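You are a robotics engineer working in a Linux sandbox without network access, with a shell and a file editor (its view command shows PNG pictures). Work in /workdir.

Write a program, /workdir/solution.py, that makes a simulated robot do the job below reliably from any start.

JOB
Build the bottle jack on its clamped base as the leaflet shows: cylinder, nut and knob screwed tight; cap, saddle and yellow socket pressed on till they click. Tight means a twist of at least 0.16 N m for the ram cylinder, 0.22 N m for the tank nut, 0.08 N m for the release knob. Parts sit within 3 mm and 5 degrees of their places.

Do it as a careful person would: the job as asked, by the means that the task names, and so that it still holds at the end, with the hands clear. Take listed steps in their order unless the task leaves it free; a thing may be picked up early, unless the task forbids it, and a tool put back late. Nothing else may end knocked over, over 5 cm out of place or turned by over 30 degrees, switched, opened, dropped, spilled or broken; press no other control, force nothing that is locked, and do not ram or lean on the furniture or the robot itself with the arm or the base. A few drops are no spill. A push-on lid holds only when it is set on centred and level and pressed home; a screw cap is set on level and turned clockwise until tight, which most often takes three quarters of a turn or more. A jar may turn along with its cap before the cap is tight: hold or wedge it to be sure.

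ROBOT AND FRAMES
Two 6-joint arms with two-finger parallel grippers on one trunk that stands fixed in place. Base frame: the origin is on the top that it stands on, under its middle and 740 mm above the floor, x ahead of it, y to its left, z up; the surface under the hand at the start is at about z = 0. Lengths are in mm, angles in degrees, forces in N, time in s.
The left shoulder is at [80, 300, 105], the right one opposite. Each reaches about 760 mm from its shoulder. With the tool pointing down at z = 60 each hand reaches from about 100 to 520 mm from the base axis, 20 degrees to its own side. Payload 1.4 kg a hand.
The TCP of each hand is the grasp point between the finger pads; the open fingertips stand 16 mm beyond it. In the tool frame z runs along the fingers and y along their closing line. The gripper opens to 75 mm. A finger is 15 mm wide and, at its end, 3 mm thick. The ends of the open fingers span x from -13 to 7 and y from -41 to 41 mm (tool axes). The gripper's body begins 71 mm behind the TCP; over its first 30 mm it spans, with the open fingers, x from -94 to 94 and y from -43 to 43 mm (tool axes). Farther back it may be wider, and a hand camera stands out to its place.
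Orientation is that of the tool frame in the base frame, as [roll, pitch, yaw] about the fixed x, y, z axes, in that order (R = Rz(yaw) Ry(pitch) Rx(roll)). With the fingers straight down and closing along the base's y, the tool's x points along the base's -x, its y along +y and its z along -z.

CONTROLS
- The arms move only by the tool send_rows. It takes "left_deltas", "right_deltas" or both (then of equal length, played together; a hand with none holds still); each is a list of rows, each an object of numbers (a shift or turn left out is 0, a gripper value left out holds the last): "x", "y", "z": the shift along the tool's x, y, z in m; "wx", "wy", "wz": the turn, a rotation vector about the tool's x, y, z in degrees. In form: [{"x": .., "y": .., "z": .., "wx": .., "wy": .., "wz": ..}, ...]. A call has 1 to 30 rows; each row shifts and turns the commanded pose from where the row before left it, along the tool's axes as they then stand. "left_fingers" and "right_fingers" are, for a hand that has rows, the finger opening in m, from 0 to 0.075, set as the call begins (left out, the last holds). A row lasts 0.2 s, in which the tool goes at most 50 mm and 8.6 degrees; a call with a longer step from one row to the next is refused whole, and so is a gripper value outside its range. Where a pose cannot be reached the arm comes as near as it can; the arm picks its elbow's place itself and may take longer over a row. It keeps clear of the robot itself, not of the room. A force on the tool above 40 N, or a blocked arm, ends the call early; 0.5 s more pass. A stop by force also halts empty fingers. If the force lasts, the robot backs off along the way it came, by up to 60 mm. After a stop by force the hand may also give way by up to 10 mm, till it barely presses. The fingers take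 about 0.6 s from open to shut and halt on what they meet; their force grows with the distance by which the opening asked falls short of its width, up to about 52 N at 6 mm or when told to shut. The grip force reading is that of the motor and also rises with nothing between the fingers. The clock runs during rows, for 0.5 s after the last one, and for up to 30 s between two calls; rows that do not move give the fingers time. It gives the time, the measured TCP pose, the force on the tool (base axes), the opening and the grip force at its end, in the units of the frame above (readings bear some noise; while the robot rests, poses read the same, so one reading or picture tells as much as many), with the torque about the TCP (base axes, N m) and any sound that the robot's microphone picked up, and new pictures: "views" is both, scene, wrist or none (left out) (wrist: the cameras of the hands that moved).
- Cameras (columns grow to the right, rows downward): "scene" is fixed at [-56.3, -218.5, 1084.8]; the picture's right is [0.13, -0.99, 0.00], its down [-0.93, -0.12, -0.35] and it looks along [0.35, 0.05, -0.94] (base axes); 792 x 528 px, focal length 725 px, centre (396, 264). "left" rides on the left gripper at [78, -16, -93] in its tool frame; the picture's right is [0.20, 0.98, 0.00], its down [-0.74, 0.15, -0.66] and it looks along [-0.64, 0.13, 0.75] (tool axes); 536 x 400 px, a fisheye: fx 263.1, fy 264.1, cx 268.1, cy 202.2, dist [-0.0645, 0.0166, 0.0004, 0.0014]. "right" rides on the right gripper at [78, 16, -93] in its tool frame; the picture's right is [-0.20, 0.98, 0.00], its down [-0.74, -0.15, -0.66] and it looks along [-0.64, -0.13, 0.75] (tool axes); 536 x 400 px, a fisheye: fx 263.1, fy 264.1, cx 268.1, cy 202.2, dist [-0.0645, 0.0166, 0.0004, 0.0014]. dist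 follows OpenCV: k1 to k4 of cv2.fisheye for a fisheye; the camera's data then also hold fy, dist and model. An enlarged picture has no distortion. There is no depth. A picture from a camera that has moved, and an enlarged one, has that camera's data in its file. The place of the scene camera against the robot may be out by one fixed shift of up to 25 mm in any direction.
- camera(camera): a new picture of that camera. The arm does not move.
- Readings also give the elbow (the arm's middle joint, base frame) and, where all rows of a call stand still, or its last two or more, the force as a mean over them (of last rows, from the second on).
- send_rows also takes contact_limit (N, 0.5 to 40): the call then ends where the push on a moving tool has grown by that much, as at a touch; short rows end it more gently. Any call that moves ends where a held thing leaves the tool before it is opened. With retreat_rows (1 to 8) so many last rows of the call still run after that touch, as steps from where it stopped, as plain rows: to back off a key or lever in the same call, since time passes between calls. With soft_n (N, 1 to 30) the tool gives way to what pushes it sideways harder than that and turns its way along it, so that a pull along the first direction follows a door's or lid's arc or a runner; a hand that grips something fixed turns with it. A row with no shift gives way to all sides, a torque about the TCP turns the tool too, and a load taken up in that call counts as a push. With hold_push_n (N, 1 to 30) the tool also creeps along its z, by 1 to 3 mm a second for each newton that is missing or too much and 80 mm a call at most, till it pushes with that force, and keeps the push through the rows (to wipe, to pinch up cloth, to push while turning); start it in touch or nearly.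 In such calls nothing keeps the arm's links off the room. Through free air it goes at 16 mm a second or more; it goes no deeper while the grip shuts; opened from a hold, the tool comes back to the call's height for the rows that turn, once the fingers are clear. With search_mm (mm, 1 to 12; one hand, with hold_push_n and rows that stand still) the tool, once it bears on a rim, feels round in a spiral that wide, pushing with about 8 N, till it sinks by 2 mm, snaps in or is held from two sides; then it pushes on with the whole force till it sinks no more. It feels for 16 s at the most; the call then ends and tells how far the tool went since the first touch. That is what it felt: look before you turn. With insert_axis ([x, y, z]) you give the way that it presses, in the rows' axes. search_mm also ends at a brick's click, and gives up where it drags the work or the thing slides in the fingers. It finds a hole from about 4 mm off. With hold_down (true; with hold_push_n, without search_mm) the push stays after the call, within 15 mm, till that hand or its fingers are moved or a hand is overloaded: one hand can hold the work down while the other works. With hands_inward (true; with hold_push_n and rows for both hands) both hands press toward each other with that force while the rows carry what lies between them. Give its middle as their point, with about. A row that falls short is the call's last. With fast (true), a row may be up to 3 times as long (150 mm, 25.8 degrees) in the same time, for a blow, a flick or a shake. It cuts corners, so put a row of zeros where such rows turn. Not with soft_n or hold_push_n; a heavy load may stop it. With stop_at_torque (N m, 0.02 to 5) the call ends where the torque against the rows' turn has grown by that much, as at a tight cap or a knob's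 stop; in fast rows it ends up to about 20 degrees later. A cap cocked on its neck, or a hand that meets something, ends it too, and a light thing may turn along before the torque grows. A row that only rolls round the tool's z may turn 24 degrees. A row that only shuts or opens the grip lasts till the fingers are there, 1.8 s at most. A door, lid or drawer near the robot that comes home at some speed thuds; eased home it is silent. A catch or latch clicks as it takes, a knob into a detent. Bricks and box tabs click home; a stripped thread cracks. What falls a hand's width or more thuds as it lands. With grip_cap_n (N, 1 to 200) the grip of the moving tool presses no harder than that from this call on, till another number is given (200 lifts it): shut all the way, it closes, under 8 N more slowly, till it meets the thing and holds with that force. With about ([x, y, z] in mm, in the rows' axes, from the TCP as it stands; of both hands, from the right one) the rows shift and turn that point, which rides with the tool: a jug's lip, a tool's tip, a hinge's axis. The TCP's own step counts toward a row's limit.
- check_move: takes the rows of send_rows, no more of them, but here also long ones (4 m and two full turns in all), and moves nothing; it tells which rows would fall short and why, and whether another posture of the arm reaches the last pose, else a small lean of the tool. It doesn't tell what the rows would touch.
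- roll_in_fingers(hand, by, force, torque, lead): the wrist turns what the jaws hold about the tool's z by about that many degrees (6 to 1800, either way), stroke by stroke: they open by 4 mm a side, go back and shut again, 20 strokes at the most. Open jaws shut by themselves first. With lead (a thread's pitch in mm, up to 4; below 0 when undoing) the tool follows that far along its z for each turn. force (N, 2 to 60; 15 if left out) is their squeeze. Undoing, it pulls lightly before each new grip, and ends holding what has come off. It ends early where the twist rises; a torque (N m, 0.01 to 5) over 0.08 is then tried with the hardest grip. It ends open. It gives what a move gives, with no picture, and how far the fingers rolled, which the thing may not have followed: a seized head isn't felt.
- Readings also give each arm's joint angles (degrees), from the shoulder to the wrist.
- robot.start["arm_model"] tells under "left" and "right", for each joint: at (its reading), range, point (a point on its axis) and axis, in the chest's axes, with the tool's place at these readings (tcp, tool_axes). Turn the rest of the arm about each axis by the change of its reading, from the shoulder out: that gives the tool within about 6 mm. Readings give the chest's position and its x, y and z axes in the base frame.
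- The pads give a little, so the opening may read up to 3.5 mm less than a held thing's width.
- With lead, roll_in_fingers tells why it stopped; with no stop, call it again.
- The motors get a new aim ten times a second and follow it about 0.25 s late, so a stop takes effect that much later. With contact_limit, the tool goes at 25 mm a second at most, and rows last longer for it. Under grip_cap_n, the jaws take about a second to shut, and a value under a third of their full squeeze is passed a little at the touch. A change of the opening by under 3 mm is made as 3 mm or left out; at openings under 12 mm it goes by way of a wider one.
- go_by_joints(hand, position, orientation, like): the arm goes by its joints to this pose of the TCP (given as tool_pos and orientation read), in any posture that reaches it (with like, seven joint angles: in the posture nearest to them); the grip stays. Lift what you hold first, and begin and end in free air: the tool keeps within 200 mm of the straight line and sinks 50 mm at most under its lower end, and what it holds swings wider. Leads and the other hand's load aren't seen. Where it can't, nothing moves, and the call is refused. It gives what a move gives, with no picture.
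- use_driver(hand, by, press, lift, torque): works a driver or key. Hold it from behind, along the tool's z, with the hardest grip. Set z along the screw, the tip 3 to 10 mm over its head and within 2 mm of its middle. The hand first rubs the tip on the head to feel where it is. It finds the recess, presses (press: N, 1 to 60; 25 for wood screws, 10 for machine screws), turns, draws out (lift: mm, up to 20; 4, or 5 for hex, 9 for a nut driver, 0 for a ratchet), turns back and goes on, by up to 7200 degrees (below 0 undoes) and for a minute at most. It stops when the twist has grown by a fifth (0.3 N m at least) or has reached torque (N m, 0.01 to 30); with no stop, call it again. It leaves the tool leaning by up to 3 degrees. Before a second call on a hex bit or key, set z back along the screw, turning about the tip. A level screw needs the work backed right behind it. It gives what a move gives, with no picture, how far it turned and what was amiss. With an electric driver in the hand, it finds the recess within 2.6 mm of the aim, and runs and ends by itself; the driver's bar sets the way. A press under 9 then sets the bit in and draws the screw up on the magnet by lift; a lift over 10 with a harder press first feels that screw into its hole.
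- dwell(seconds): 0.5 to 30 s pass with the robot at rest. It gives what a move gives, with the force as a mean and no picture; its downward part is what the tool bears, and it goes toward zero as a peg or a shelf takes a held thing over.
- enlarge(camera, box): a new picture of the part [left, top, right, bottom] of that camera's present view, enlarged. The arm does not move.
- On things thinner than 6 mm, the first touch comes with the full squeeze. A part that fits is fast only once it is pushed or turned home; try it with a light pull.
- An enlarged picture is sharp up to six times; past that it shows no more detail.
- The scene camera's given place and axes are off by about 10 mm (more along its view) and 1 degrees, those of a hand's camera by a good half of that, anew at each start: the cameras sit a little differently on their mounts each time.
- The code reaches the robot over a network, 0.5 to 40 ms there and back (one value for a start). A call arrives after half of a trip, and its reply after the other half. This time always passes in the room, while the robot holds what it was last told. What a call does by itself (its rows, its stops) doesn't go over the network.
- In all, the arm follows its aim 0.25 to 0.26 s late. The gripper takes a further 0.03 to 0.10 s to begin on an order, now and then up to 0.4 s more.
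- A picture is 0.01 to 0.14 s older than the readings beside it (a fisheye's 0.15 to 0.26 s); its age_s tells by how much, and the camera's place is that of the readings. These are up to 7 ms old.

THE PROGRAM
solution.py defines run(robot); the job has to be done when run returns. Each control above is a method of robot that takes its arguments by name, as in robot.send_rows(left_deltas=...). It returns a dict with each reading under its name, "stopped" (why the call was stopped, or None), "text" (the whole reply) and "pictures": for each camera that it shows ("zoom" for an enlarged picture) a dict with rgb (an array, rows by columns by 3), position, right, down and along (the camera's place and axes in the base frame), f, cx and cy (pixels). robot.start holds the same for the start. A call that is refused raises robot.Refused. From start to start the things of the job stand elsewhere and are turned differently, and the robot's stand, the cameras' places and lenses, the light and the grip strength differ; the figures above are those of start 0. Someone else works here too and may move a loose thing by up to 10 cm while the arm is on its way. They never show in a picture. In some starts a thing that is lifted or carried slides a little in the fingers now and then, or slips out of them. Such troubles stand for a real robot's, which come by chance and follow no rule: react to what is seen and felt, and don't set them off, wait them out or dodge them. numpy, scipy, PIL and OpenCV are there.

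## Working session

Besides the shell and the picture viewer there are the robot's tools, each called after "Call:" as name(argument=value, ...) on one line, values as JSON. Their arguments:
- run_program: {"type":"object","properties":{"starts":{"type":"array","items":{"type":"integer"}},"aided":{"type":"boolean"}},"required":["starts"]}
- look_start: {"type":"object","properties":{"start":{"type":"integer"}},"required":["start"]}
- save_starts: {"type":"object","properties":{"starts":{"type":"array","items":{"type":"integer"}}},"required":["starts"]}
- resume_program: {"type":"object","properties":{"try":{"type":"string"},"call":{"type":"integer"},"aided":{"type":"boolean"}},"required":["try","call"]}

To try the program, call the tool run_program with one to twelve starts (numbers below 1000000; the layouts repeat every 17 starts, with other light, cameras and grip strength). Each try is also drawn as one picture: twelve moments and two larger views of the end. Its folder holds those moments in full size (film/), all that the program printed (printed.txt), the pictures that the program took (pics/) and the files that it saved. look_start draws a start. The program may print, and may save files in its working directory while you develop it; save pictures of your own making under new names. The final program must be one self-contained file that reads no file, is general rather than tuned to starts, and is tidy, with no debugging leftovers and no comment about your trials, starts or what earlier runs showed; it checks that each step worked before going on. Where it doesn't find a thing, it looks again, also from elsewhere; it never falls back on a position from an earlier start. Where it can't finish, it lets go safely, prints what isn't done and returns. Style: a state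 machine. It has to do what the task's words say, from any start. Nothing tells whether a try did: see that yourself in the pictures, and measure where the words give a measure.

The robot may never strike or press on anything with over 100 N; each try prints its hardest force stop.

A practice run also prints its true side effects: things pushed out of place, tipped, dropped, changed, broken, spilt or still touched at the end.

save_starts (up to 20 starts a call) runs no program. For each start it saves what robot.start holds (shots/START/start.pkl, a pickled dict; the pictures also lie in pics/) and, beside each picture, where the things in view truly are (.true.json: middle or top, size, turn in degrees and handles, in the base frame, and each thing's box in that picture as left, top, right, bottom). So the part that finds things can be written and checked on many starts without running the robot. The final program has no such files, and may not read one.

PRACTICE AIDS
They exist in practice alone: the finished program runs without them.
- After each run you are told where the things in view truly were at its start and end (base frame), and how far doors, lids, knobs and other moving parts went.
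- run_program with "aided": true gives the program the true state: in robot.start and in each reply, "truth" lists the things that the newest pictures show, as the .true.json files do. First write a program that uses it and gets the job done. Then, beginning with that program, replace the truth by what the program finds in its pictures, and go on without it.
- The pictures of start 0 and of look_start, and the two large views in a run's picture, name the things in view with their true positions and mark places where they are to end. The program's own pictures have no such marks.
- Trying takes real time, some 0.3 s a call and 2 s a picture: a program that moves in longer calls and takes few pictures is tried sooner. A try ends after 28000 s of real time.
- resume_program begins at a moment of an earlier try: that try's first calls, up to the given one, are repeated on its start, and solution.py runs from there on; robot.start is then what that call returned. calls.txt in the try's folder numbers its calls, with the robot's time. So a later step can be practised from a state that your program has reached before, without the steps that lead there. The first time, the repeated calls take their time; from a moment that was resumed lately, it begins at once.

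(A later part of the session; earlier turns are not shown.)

```bash
cd /workdir && ls . src w runs && wc -l src/*.py w/*.py
```

```text
.:
__pycache__
pics
runs
shots
solution.py
src
start0
w

runs:
002_start1
003_start0
004_start0
005_start0
006_start16
006_start4
006_start6
006_start8
007_start0
007_start17
007_start4

src:
a_geom.py
b_shape.py
c_pic.py
d_kin.py
e_models.py
f_rig.py
g_arm.py
h_cell.py

w:
D.pkl
armfit.py
base0.pkl
base0.py
basefit.pkl
basefit.py
basefit2.py
basefit3.py
basem.py
dev.py
dims.py
exp1.py
exp2.py
exp_util.py
fake.py
fing.pkl
fing0.py
fing1.py
fing2.py
gT.pkl
kin0.py
leaf.png
lib.py
m0.png
m1.png
m2.png
m3.png
m4.png
mk.sh
mont.py
parts.png
poses.pkl
t.png
t2.png
tab.py
   91 src/a_geom.py
  173 src/b_shape.py
  184 src/c_pic.py
   77 src/d_kin.py
   64 src/e_models.py
  149 src/f_rig.py
  223 src/g_arm.py
  135 src/h_cell.py
   52 w/armfit.py
   18 w/base0.py
   16 w/basefit.py
   10 w/basefit2.py
   29 w/basefit3.py
   22 w/basem.py
   22 w/dev.py
   35 w/dims.py
   37 w/exp1.py
   33 w/exp2.py
   31 w/exp_util.py
   27 w/fake.py
   17 w/fing0.py
   22 w/fing1.py
   18 w/fing2.py
   18 w/kin0.py
   16 w/lib.py
   12 w/mont.py
    9 w/tab.py
 1540 total
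```

```bash
cd /workdir && cat src/a_geom.py src/b_shape.py
```

```text
import functools
import math

import cv2
import numpy as np
from scipy.spatial import ConvexHull
from scipy.spatial.distance import cdist
from scipy.spatial.transform import Rotation

EX, EY, EZ = np.eye(3)
HANDS = ("left", "right")


# ---------------------------------------------------------------------------
# Poses (4 x 4 matrices, mm) and twists (shift in mm, then turn in degrees)
# ---------------------------------------------------------------------------

def unit(v):
    v = np.asarray(v, float)
    return v / np.maximum(np.linalg.norm(v, axis=-1, keepdims=True), 1e-12)


def norm(v):
    return float(np.linalg.norm(v))


def rot(vector_deg):
    return cv2.Rodrigues(np.radians(np.asarray(vector_deg, float)))[0]


def rotvec(R):
    return Rotation.from_matrix(R[:3, :3]).as_rotvec(degrees=True)


def pose(p=(0, 0, 0), R=None):
    T = np.eye(4)
    T[:3, 3] = p
    if R is not None:
        T[:3, :3] = R
    return T


def spin(degrees):
    return pose(R=rot(EZ * degrees))


def inv(T):
    return pose(-T[:3, :3].T @ T[:3, 3], T[:3, :3].T)


def apply(T, X):
    return np.asarray(X, float) @ T[:3, :3].T + T[:3, 3]


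def shifted(T, d):
    return pose(T[:3, 3] + d, T[:3, :3])


def twisted(T, twist):
    """T shifted, and turned about its own origin, along the parent's axes."""
    return pose(T[:3, 3] + twist[:3], rot(twist[3:]) @ T[:3, :3])


def twist_between(A, B):
    return np.r_[B[:3, 3] - A[:3, 3], rotvec(B[:3, :3] @ A[:3, :3].T)]


def angle_between(a, b):
    return math.degrees(math.acos(float(np.clip(unit(a) @ unit(b), -1, 1))))


def swing(a, b):
    """The shortest turn that takes direction a to direction b."""
    axis = np.cross(a, b)
    if norm(axis) < 1e-9:
        axis = np.cross(a, EX if abs(a[0]) < 0.9 else EY)
    return rot(unit(axis) * angle_between(a, b))


def heading(v):
    return math.degrees(math.atan2(v[1], v[0]))


def wrap(degrees):
    return (degrees + 180.0) % 360.0 - 180.0


def skew(v):
    return np.array([[0, -v[2], v[1]], [v[2], 0, -v[0]], [-v[1], v[0], 0.0]])


# ---------------------------------------------------------------------------
# Solids: a distance field (for sight lines and clearance) and their edges
# ---------------------------------------------------------------------------

def edge_rows(points, tangents, roundness=0.0):
    """Edge samples: point, tangent, and the radius of the surface around it."""
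    points = np.atleast_2d(points)
    rows = np.zeros((len(points), 7))
    rows[:, :3], rows[:, 3:6], rows[:, 6] = points, tangents, roundness
    return np.vstack([rows, rows * [1, 1, 1, 1, 1, 1, -1]]) if roundness else rows


def line_edges(a, b, roundness=0.0, step=2.5):
    a, b = np.asarray(a, float), np.asarray(b, float)
    n = max(1, int(round(norm(b - a) / step)))
    return edge_rows(a + np.outer((np.arange(n) + 0.5) / n, b - a), unit(b - a), roundness)


def circle_edges(r, z, at=(0, 0), start=0.0, sweep=360.0, roundness=0.0):
    n = max(3, int((20 + 1.6 * round(r)) * sweep / 360))
    a = np.radians(start + sweep * (np.arange(n) + 0.5) / n)
    c, s = np.cos(a), np.sin(a)
    return edge_rows(np.c_[at[0] + r * c, at[1] + r * s, np.full(n, z)], np.c_[-s, c, 0 * c], roundness)


class Round:
    """An upright cylinder, cone or tube."""

    def __init__(self, z0, z1, r, top=None, bore=0.0, at=(0, 0), frame=None):
        self.z0, self.z1, self.r0, self.r1 = z0, z1, r, r if top is None else top
        self.bore, self.at, self.frame = bore, at, frame

    def distance(self, X):
        r = np.hypot(X[..., 0] - self.at[0], X[..., 1] - self.at[1])
        z = X[..., 2]
        side = r - self.r0
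        if self.r1 != self.r0:
            side = side - (self.r1 - self.r0) * np.clip((z - self.z0) / (self.z1 - self.z0), 0, 1)
        if self.bore:
            side = np.maximum(side, self.bore - r)
        return extruded(side, z, self.z0, self.z1)

    def blocks(self, X, D, margin):
        t0, t1 = between_heights(X, D, self.z0 - margin, self.z1 + margin)
        P, D = X[:, :2] - self.at, D[:, :2]
        nearest = np.clip(-(P * D).sum(1) / ((D * D).sum(1) + 1e-9), t0, t1)
        hit = (t0 < t1) & (np.hypot(*(P + nearest[:, None] * D).T) < min(self.r0, self.r1) + margin)
        return hit & leaves_bore(P, D, t0, t1, self.bore - margin) if self.bore else hit

    def edges(self):
        rows = [circle_edges(self.r0, self.z0, self.at), circle_edges(self.r1, self.z1, self.at)]
        if self.bore:
            rows += [circle_edges(self.bore, z, self.at) for z in (self.z0, self.z1)]
        if self.r0 == self.r1:
            step = 2.5 if self.z1 - self.z0 > 30 else 1.2
            rows.append(line_edges((*self.at, self.z0), (*self.at, self.z1), self.r0, step))
        return np.vstack(rows)


class Hull:
    """A convex solid on these corners, with edges between the listed pairs, and perhaps a bore along z."""

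    def __init__(self, corners, lines=(), bore=0.0, frame=None):
        self.corners, self.lines, self.bore, self.frame = np.array(corners, float), lines, bore, frame
        planes = np.unique(np.round(ConvexHull(self.corners).equations, 5), axis=0)
        self.normals, self.offsets = planes[:, :3].T, -planes[:, 3]

    def distance(self, X):
        d = (X @ self.normals - self.offsets).max(-1)
        return np.maximum(d, self.bore - np.hypot(X[..., 0], X[..., 1])) if self.bore else d

    def blocks(self, X, D, margin):
        rate = D @ self.normals + 1e-12
        t = (self.offsets + margin - X @ self.normals) / rate
        t0, t1 = np.where(rate < 0, t, 0).max(1).clip(0, 2), np.where(rate > 0, t, 1).min(1).clip(-1, 1)
        return (t0 < t1) & leaves_bore(X[:, :2], D[:, :2], t0, t1, self.bore - margin) if self.bore else t0 < t1

    def edges(self):
        rows = [line_edges(self.corners[a], self.corners[b]) for a, b in self.lines]
        if self.bore:
            rows.append(circle_edges(self.bore, self.corners[:, 2].max()))
        return np.vstack(rows + [np.zeros((0, 7))])


def prism(outline, z0, z1, smooth=False, **more):
    n = len(outline)
    lines = [(k + level, (k + 1) % n + level) for k in range(n) for level in (0, n)]
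    lines += [] if smooth else [(k, k + n) for k in range(n)]
    return Hull([(*xy, z) for z in (z0, z1) for xy in outline], lines, **more)


def box(x0, x1, y0, y1, z0, z1, **more):
    return prism([(x0, y0), (x1, y0), (x1, y1), (x0, y1)], z0, z1, **more)


def rounded(x0, x1, y0, y1, r):
    """The outline of a rectangle with rounded corners."""
    centres = ((x1 - r, y1 - r), (x0 + r, y1 - r), (x0 + r, y0 + r), (x1 - r, y0 + r))
    return [(x + r * math.cos(a), y + r * math.sin(a)) for k, (x, y) in enumerate(centres)
            for a in np.linspace(k, k + 1, 7 if r > 8 else 4) * math.pi / 2]


def extruded(side, z, z0, z1):
    ends = np.maximum(z0 - z, z - z1)
    return np.hypot(np.maximum(side, 0), np.maximum(ends, 0)) + np.minimum(np.maximum(side, ends), 0)


def between_heights(X, D, z0, z1):
    """The stretch of each line from X to X + D that lies between two heights."""
    rate = D[:, 2] + 1e-12
    a, b = (z0 - X[:, 2]) / rate, (z1 - X[:, 2]) / rate
    return np.maximum(np.minimum(a, b), 0), np.minimum(np.maximum(a, b), 1)


def leaves_bore(P, D, t0, t1, bore):
    return np.maximum(np.hypot(*(P + t0[:, None] * D).T), np.hypot(*(P + t1[:, None] * D).T)) > bore


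def hexagon(across_flats, at=(0, 0), start=0.0):
    a = np.radians(start + 60 * np.arange(6))
    return np.c_[np.cos(a), np.sin(a)] * across_flats / math.sqrt(3) + at


class Shape:
    """A rigid thing made of solids."""

    def __init__(self, *solids):
        self.solids = [(s, None if s.frame is None else inv(s.frame)) for s in solids]
        self.last_view = None
        rows = []
        for solid in solids:
            e = solid.edges()
            if solid.frame is not None:
                e[:, :3], e[:, 3:6] = apply(solid.frame, e[:, :3]), e[:, 3:6] @ solid.frame[:3, :3].T
            rows.append(e)
        self.rows = np.vstack(rows)
        reach = np.abs(self.rows[:, 6:]) * np.sqrt(np.maximum(1 - self.rows[:, 3:6] ** 2, 0))
        self.low, self.high = (self.rows[:, :3] - reach).min(0), (self.rows[:, :3] + reach).max(0)
        self.middle, self.radius = (self.low + self.high) / 2, norm(self.high - self.low) / 2
        self.corners = np.array([[(self.low, self.high)[k >> i & 1][i] for i in range(3)] for k in range(8)])

    def distance(self, X, within=1.0):
        """Signed distance of points in the shape's frame; exact up to `within`."""
        d = np.maximum(self.low - X, X - self.high).max(-1)
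        near = d < within
        if near.any():
            Y = X[near]
            d[near] = np.min([s.distance(Y if back is None else apply(back, Y)) for s, back in self.solids], 0)
        return d

    def hides(self, X, eye, margin=-0.12):
        """Which of these points the shape covers from the eye."""
        hit, D = np.zeros(len(X), bool), eye - X
        for solid, back in self.solids:
            hit |= solid.blocks(*((X, D) if back is None else (apply(back, X), D @ back[:3, :3].T)), margin)
        return hit

    def outline(self, eye):
        """Points and tangents of all edges, as they appear from the eye."""
        X, T, r = self.rows[:, :3], self.rows[:, 3:6], self.rows[:, 6:]
        to_eye = eye - X
        to_eye -= T * (to_eye * T).sum(1, keepdims=True)
        far = np.maximum(np.linalg.norm(to_eye, axis=1, keepdims=True), np.abs(r) + 1e-6)
        s = np.abs(r) / far
        return X + (r * np.sqrt(1 - s * s) * np.cross(T, to_eye) + np.abs(r) * s * to_eye) / far, T

    def visible_edges(self, eye):
        X, T = self.outline(eye)
        if self.last_view is None or norm(eye - self.last_view[0]) > 0.015 * norm(eye - self.middle):
            self.last_view = eye, ~self.hides(X, eye) & (self.distance(X) > -0.12)
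        return X[self.last_view[1]], T[self.last_view[1]]
```

```bash
cd /workdir && cat src/c_pic.py src/d_kin.py src/e_models.py
```

```text
# ---------------------------------------------------------------------------
# Pictures, and fitting a shape's edges to them
# ---------------------------------------------------------------------------

class Picture:
    """An undistorted picture; points are given in its camera's frame."""

    def __init__(self, data):
        self.rgb = np.ascontiguousarray(data["rgb"])
        self.f, self.centre = float(data["f"]), np.array([data["cx"], data["cy"]]) - 0.5
        self.size = np.array(self.rgb.shape[1::-1])
        self.told = camera_pose(data)
        self.tone = cv2.GaussianBlur(np.sqrt(self.rgb.astype(np.float32) + 12) * 20, (0, 0), 0.8)
        self.maps = {}
        self.grain = max(0.25, float(np.median(np.linalg.norm(np.diff(self.tone[::4], axis=1), axis=2))))

    def project(self, X):
        return self.centre + self.f * X[..., :2] / np.maximum(X[..., 2:], 1.0)

    def ray(self, uv):
        xy = (np.asarray(uv, float) - self.centre) / self.f
        return unit(np.concatenate([xy, np.ones_like(xy[..., :1])], -1))

    def contains(self, uv, border=3):
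        return ((uv >= border) & (uv <= self.size - 1 - border)).all(-1)

    def edge_normals(self, X, T):
        along = unit(self.project(X + 0.1 * T) - self.project(X))
        return np.c_[-along[:, 1], along[:, 0]]

    def edge_profiles(self, uv, normals, reach):
        """How clearly an edge runs across each normal, from -reach to reach pixels (0 to 1), and its slope."""
        steps = np.arange(-reach - 1, reach + 2)
        along = np.c_[normals[:, 1], -normals[:, 0]]
        lines = []
        for side in (-2.0, 0.0, 2.0):
            at = (uv[:, None] + steps[:, None] * normals[:, None] + side * along[:, None]).astype(np.float32)
            lines.append(cv2.remap(self.tone, at, None, cv2.INTER_LINEAR, borderMode=cv2.BORDER_REPLICATE))
        mean = sum(lines) / 3
        across = np.linalg.norm(mean[:, 2:] - mean[:, :-2], axis=2) / 2
        lengthwise = np.linalg.norm(lines[2] - lines[0], axis=2)[:, 1:-1] / 4
        return across ** 2 / (across ** 2 + 6 * lengthwise ** 2 + (1.6 * self.grain) ** 2), across

    def nearest_edges(self, uv, normals, spread):
        """Offset along each normal to the likeliest edge, and how clear that edge is."""
        reach = int(2.5 * spread + 2)
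        clear, slope = self.edge_profiles(uv, normals, reach)
        steps = np.arange(-reach + 1, reach)
        before, here, after = slope[:, :-2], slope[:, 1:-1], slope[:, 2:]
        worth = clear[:, 1:-1] * here ** 0.5 * np.exp(-0.5 * (steps / (spread + 0.7)) ** 2)
        worth *= (here >= before) & (here > after)
        i, k = np.arange(len(uv)), worth.argmax(1)
        bend = np.minimum(before[i, k] - 2 * here[i, k] + after[i, k], -1e-6)
        offset = steps[k] + np.clip(0.5 * (before[i, k] - after[i, k]) / bend, -0.5, 0.5)
        return offset, np.where(worth[i, k] > 0, clear[i, k + 1], 0.0)

    def direction_maps(self, shrink):
        """For each of twelve directions, a small map of how clearly an edge faces that way."""
        if shrink not in self.maps:
            w, h = self.size // shrink
            small = cv2.resize(self.tone[:h * shrink, :w * shrink], (w, h), interpolation=cv2.INTER_AREA)
            gx, gy = (cv2.Sobel(small, -1, *d, scale=0.125) for d in ((1, 0), (0, 1)))
            xx, xy, yy = (gx * gx).sum(2), (gx * gy).sum(2), (gy * gy).sum(2)
            energy = xx + yy + 2.5 ** 2 + self.grain ** 2
            maps = []
            for a in np.arange(12) * math.pi / 6:
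                facing = np.maximum((xx - yy) * math.cos(a) + 2 * xy * math.sin(a), 0) / energy
                m = (facing * facing / np.maximum((xx + yy) / energy, 1e-3)).astype(np.float32)
                maps.append(cv2.GaussianBlur(m, (0, 0), 0.7))
            busy = cv2.GaussianBlur(sum(maps) / 12, (0, 0), 2.5)
            self.maps[shrink] = np.array(maps) - 0.7 * busy
        return self.maps[shrink]

    def shift_scores(self, uv, normals, shrink, reach):
        """Mean edge support of these samples for every shift within reach (in shrunk pixels)."""
        maps = np.pad(self.direction_maps(shrink), ((0, 0), (2 * reach + 1,) * 2, (2 * reach + 1,) * 2))
        cells = np.round((uv + 0.5) / shrink - 0.5).astype(int) + reach + 1
        facing = np.round(np.arctan2(normals[:, 1], normals[:, 0]) * 12 / math.pi).astype(int) % 12
        n = 2 * reach + 1
        total = np.zeros((n, n), np.float32)
        for (u, v), k in zip(cells, facing):
            if 0 <= u <= maps.shape[2] - n and 0 <= v <= maps.shape[1] - n:
                total += maps[k, v:v + n, u:u + n]
        return total / max(len(uv), 1)


def camera_pose(data):
    U, _, V = np.linalg.svd(np.column_stack([data["right"], data["down"], data["along"]]))
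    return pose(data["position"], U @ V)


class Fit:
    """A shape's pose in a picture's camera frame, refined on the picture's edges.

    `guess` and `cov` are the prior. `hidden(X)` tells which points other things cover.
    """

    def __init__(self, picture, shape, guess, cov, hidden=None):
        self.picture, self.shape, self.guess, self.hidden = picture, shape, guess, hidden
        self.prior = np.linalg.inv(cov)
        self.T, self.info, self.pull = guess, np.zeros((6, 6)), np.zeros(6)
        self.score, self.share = 0.0, 0.0

    def samples(self, T, covered=True):
        X, tangents = self.shape.visible_edges(inv(T)[:3, 3])
        X, tangents = apply(T, X), tangents @ T[:3, :3].T
        keep = (X[:, 2] > 15) & (np.abs((unit(X) * tangents).sum(1)) < 0.985)
        if covered:
            keep &= self.picture.contains(self.picture.project(X))
            if self.hidden and keep.any():
                keep[keep] = ~self.hidden(X[keep])
            self.share = float(keep.mean()) if len(keep) else 0.0
        return X[keep], self.picture.edge_normals(X[keep], tangents[keep])

    def jacobian(self, X, normals, T):
        g = np.c_[normals, -(normals * X[:, :2]).sum(1) / X[:, 2]] * (self.picture.f / X[:, 2:])
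        return np.c_[g, np.radians(np.cross(X - T[:3, 3], g))]

    def solve(self, J, offsets, weights, T):
        info = (J.T * weights) @ J
        pull = (J.T * weights) @ offsets
        return np.linalg.solve(info + self.prior, pull - self.prior @ twist_between(self.guess, T)), info, pull

    def refine(self, spreads=(4, 2.5, 1.5, 1, 0.8)):
        for spread in spreads:
            X, normals = self.samples(self.T)
            if len(X) < 12:
                self.score = 0.0
                return self
            offsets, clear = self.picture.nearest_edges(self.picture.project(X), normals, spread)
            J, left = self.jacobian(X, normals, self.T), offsets
            trust = 1 / (0.6 ** 2 + 0.07 ** 2 * len(X))
            for width in (1.5, 0.9, 0.6, 0.45):
                agree = clear / (1 + (left / (width * spread + 0.5)) ** 2) ** 2
                step, self.info, pull = self.solve(J, offsets, agree * trust, self.T)
                left = offsets - J @ step
            self.T, self.pull = twisted(self.T, step), pull - self.info @ step
            self.score = float(np.mean(clear * np.exp(-0.5 * (left / 1.3) ** 2)))
        return self

    def starts(self, variants, count):
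        """The likeliest poses, found by sliding the outline of each variant over the picture."""
        picture, found = self.picture, []
        middle = apply(self.guess, self.shape.middle)
        J = self.jacobian(np.array([middle, middle]), np.eye(2), self.guess)
        extent = picture.f * self.shape.radius / max(middle[2], 30)
        shrink = int(np.clip(extent / 35, 1, 5))
        cov = J @ np.linalg.solve(self.prior, J.T) / shrink ** 2 + np.eye(2)
        reach = int(min(3.2 * math.sqrt(cov.diagonal().max()), 260 / shrink))
        shifts = np.stack(np.meshgrid(*[np.arange(-reach, reach + 1)] * 2), -1)
        unlikely = 0.008 * ((shifts @ np.linalg.inv(cov)) * shifts).sum(-1)
        for T in variants:
            X, normals = self.samples(T, covered=reach < 15)
            if len(X) < 12:
                continue
            X, normals = X[::len(X) // 250 + 1], normals[::len(X) // 250 + 1]
            scores = picture.shift_scores(picture.project(X), normals, shrink, reach) - unlikely
            peaks = np.argwhere(scores >= cv2.dilate(scores, np.ones((5, 5))))
            for v, u in peaks[np.argsort(-scores[tuple(peaks.T)])[:count]]:
                gain = np.linalg.solve(self.prior, J.T) @ np.linalg.inv((cov - 0.99 * np.eye(2)) * shrink ** 2)
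                found.append((scores[v, u], twisted(T, gain @ (shifts[v, u] * shrink))))
        found.sort(key=lambda f: -f[0])
        return [T for score, T in found[:count] if score > 0.75 * found[0][0]], shrink

    def search(self, variants=None, count=3):
        """The best of the fits from several starts."""
        starts, shrink = self.starts(variants or [self.guess], count)
        best = None
        for self.T in starts:
            self.refine([2.0 * shrink, 1.3 * shrink, 0.8 * shrink + 0.5, 0.4 * shrink + 0.6])
            off = twist_between(self.guess, self.T)
            merit = self.score * min(1.0, 0.6 + self.share) - 0.003 * off @ self.prior @ off
            if best is None or merit > best[0]:
                best = merit, self.T
        if best is None:
            return self
        self.T = best[1]
        return self.refine((1.5, 1, 0.8))


def spreads(*sigmas):
    return np.diag(np.square(np.array(sigmas, float)))


# ---------------------------------------------------------------------------
# Arm kinematics. Joint angles are zero with the upper arm upright, the forearm
# ahead and the fingers down; both arms turn about the same axes.
# ---------------------------------------------------------------------------

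ARM_FOOT = {"left": np.array([60.0, 300.0, 0.0]), "right": np.array([60.0, -300.0, 0.0])}
JOINT_POINTS = np.array([(0, 0, 64.1), (20, 0, 105), (20, 0, 369), (265, 0, 429), (265, 0, 355), (265, 0, 319.75)])
JOINT_AXES = np.array([EZ, EY, EY, EY, EX, EZ])
TOOL_AT_ZERO = pose((221, 0, 188.75), np.diag([-1.0, 1.0, -1.0]))
WRIST_IN_TOOL = np.array([-44.0, 0.0, -166.25])
JOINT_LOW = np.array([-148.0, -88.0, -88.0, -178.0, -88.0, -118.0])
JOINT_HIGH = np.array([148.0, 118.0, 85.0, -2.0, 88.0, 118.0])


def chain(hand, q):
    """Joint points, joint axes and the tool pose at these joint angles."""
    T, points, axes = pose(ARM_FOOT[hand]), [], []
    for point, axis, angle in zip(JOINT_POINTS, JOINT_AXES, q):
        points.append(apply(T, point))
        axes.append(T[:3, :3] @ axis)
        R = rot(axis * angle)
        T = T @ pose(point - R @ point, R)
    return np.array(points), np.array(axes), T @ TOOL_AT_ZERO


def forward(hand, q):
    """The tool pose at these joint angles; q may be a stack."""
    q, T = np.radians(q), pose(ARM_FOOT[hand])
    for k, (point, axis) in enumerate(zip(JOINT_POINTS, JOINT_AXES)):
        angle, K = q[..., k, None, None], np.zeros((4, 4))
        K[:3, :3], K[:3, 3] = skew(axis), -skew(axis) @ point
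        T = T @ (np.eye(4) + np.sin(angle) * K + (1 - np.cos(angle)) * (K @ K))
    return T @ TOOL_AT_ZERO


def joints_for(hand, T):
    """Joint angles for one tool pose or a stack of them; NaN where the arm is too short."""
    R = T[..., :3, :3]
    w = T[..., :3, 3] + R @ WRIST_IN_TOOL - ARM_FOOT[hand]
    yaw = np.arctan2(w[..., 1], w[..., 0])
    c, s = np.cos(yaw)[..., None], np.sin(yaw)[..., None]
    M = R * [-1, 1, -1]
    ahead, aside = c * M[..., 0, :] + s * M[..., 1, :], c * M[..., 1, :] - s * M[..., 0, :]
    pitch = np.arctan2(ahead[..., 2], M[..., 2, 2])
    r = np.hypot(w[..., 0], w[..., 1]) + 74 * np.sin(pitch) - 20
    z = w[..., 2] + 74 * np.cos(pitch) - 105
    upper, fore, span = 264.0, math.hypot(245, 60), np.hypot(r, z)
    with np.errstate(invalid="ignore"):
        bend = np.arccos((span ** 2 - upper ** 2 - fore ** 2) / (2 * upper * fore))
    shoulder = np.arctan2(r, z) - np.arctan2(fore * np.sin(bend), upper + fore * np.cos(bend))
    elbow = bend - math.atan2(245, 60)
    return np.degrees(np.stack([yaw, shoulder, elbow, pitch - shoulder - elbow,
                                -np.arcsin(np.clip(aside[..., 2], -1, 1)),
                                np.arctan2(aside[..., 0], aside[..., 1])], -1))


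def joint_margin(q):
    """Degrees left to the nearest joint limit or to the stretched elbow; below zero if out of reach."""
    margin = np.minimum(np.minimum(q - JOINT_LOW, JOINT_HIGH - q).min(-1), q[..., 2] + 58)
    return np.nan_to_num(margin, nan=-90.0)


def reading_pose(reply, hand):
    R = Rotation.from_euler("xyz", reply[hand + "_orientation"], degrees=True).as_matrix()
    return pose(reply[hand + "_tool_pos"], R)


def rows_along(poses):
    """Rows for send_rows that lead from the first of these poses through the others."""
    rows = []
    for A, B in zip(poses, poses[1:]):
        step = inv(A) @ B
        values = np.r_[step[:3, 3] / 1000, rotvec(step)]
        rows.append({k: round(float(v), 6) for k, v in zip(("x", "y", "z", "wx", "wy", "wz"), values)})
    return rows


# ---------------------------------------------------------------------------
# The things of the job. A part's origin is the middle of its foot, z is its
# axis. The jack's origin is on the table under the ram, x toward the pump.
# ---------------------------------------------------------------------------

Z_TO_X = np.array([[0, 0, 1.0], [1, 0, 0], [0, 1, 0]])
Z_TO_Y = rot(EX * -90)


def jack_shape():
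    arc = 5.73 * np.array([(math.cos(a), math.sin(a)) for a in np.linspace(0, math.pi, 7)])
    solids = [
        prism(rounded(-41.57, 113.63, -57.62, 49.54, 13.5), 0.67, 15.0, smooth=True),
        Round(16.6, 25.0, 24.25, bore=16.43),
        Round(16.6, 32.15, 9.8, bore=4.12, at=(50, -40.05)),
        Round(16.6, 22.27, 10.03, at=(50, 34.05)),
        Round(22.27, 29.06, 5.71, at=(50, 34.05)),
        Round(29.06, 30.43, 5.71, 4.34, at=(50, 34.05)),
        Round(16.6, 58.12, 10.94, bore=6.06, at=(92, -2)),
        prism(np.vstack([arc + (0, 76.76), (0, 22.18) - arc]), -2.8, 2.8, smooth=True, frame=pose((92, 28, 0), Z_TO_X)),
    ]
    for x in (-51.97, 123.97):
        solids += [prism(hexagon(12.93, (x, -33.93), 30), 23.66, 28.8),
                   box(x - 19.3, x + 19.3, -43.3, -24.6, 16.6, 23.4)]
    return Shape(*solids)


@functools.lru_cache(maxsize=32)
def hand_shape(opening):
    """The fingers and the gripper's body in the tool frame."""
    solids = [Hull(box(-94, 5, -43, 43, -83, -60).corners), Hull(box(-73, -15, -29, 29, -200, -83).corners)]
    knee = [(6, 0.57, -11.75), (-30.4, 0.59, -11.75), (6, 7.7, -11.75), (-30.4, 7.7, -11.75)]
    tip = [(5.7, 0, 16), (-5.8, 0, 16), (5.7, 2.9, 16), (-5.8, 2.9, 16)]
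    root = [(6.2, 0, -40), (-64, 0, -40), (6.2, 19.26, -40), (-64, 19.26, -40)]
    heel = [(x, y, z) for x in (6, -93) for y in (0, 24) for z in (-50, -65)]
    for side in (1, -1):
        for corners, lines in ((knee + tip, [(1, 5), (2, 6), (3, 7), (4, 5), (4, 6), (6, 7)]),
                               (knee + root, [(2, 6)]), (root + heel, [])):
            solids.append(Hull((np.array(corners) + (0, opening / 2, 0)) * (1, side, 1), lines))
    return Shape(*solids)


SHAPES = {
    "jack": jack_shape(),
    "knob": Shape(Round(0, 10, 3.8), Round(10, 14, 7), Round(14, 21, 5), Round(21, 31.8, 11.8), Round(31.8, 33, 11.8, 10.6)),
    "cap": Shape(Round(0, 8, 9, bore=6), Round(8, 13.5, 9), Round(13.5, 15, 9, 7.4)),
    "seal": Shape(Round(0, 4, 29, bore=25)),
    "cylinder": Shape(Round(0, 112, 16, bore=12.6)),
    "ram": Shape(Round(0, 134, 12), Round(134, 140.6, 7), Round(140.6, 142, 7, 5.6)),
    "tank": Shape(Round(0, 100, 28, bore=25)),
    "nut": Shape(Round(0, 10, 28, bore=16.4), prism(hexagon(44), 10, 23, bore=12.8)),
    "saddle": Shape(Round(0, 8, 15, bore=7.3), Round(8, 16, 15)),
    "plunger": Shape(Round(0, 58.6, 5.8), Round(58.6, 60, 5.8, 4.4)),
    "socket": Shape(Round(-32, 32, 9.5, bore=7.3, frame=pose((0, 0, 22.5), Z_TO_Y)),
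                    box(-9, -6, -12, 32, 0, 10), box(6, 9, -12, 32, 0, 10), box(-9, 9, -12, 32, 10, 13.5)),
    "rack": Shape(box(-32, 32, -93, 93, 0, 26), Round(25.99, 26, 6.6, at=(0, -65)), Round(25.99, 26, 13, at=(0, -7)),
                  Round(25.99, 26, 17, at=(0, 56))),
    "rest": Shape(box(-40, 40, -36, 36, 0, 4), box(-40, 40, -16, -8, 4, 12), box(-40, 40, 8, 16, 4, 12)),
    "stand": Shape(box(-45, 45, -32, 32, 0, 4), box(-45, -3, -32, 32, 4, 22), box(17, 38, -32, 32, 4, 10),
                   Round(21.99, 22, 4.5, at=(-24, 0))),
    "leaflet": Shape(prism([(-96, 0), (96, 0), (96, 265)], -210, 210, frame=pose(R=Z_TO_X))),
}
```

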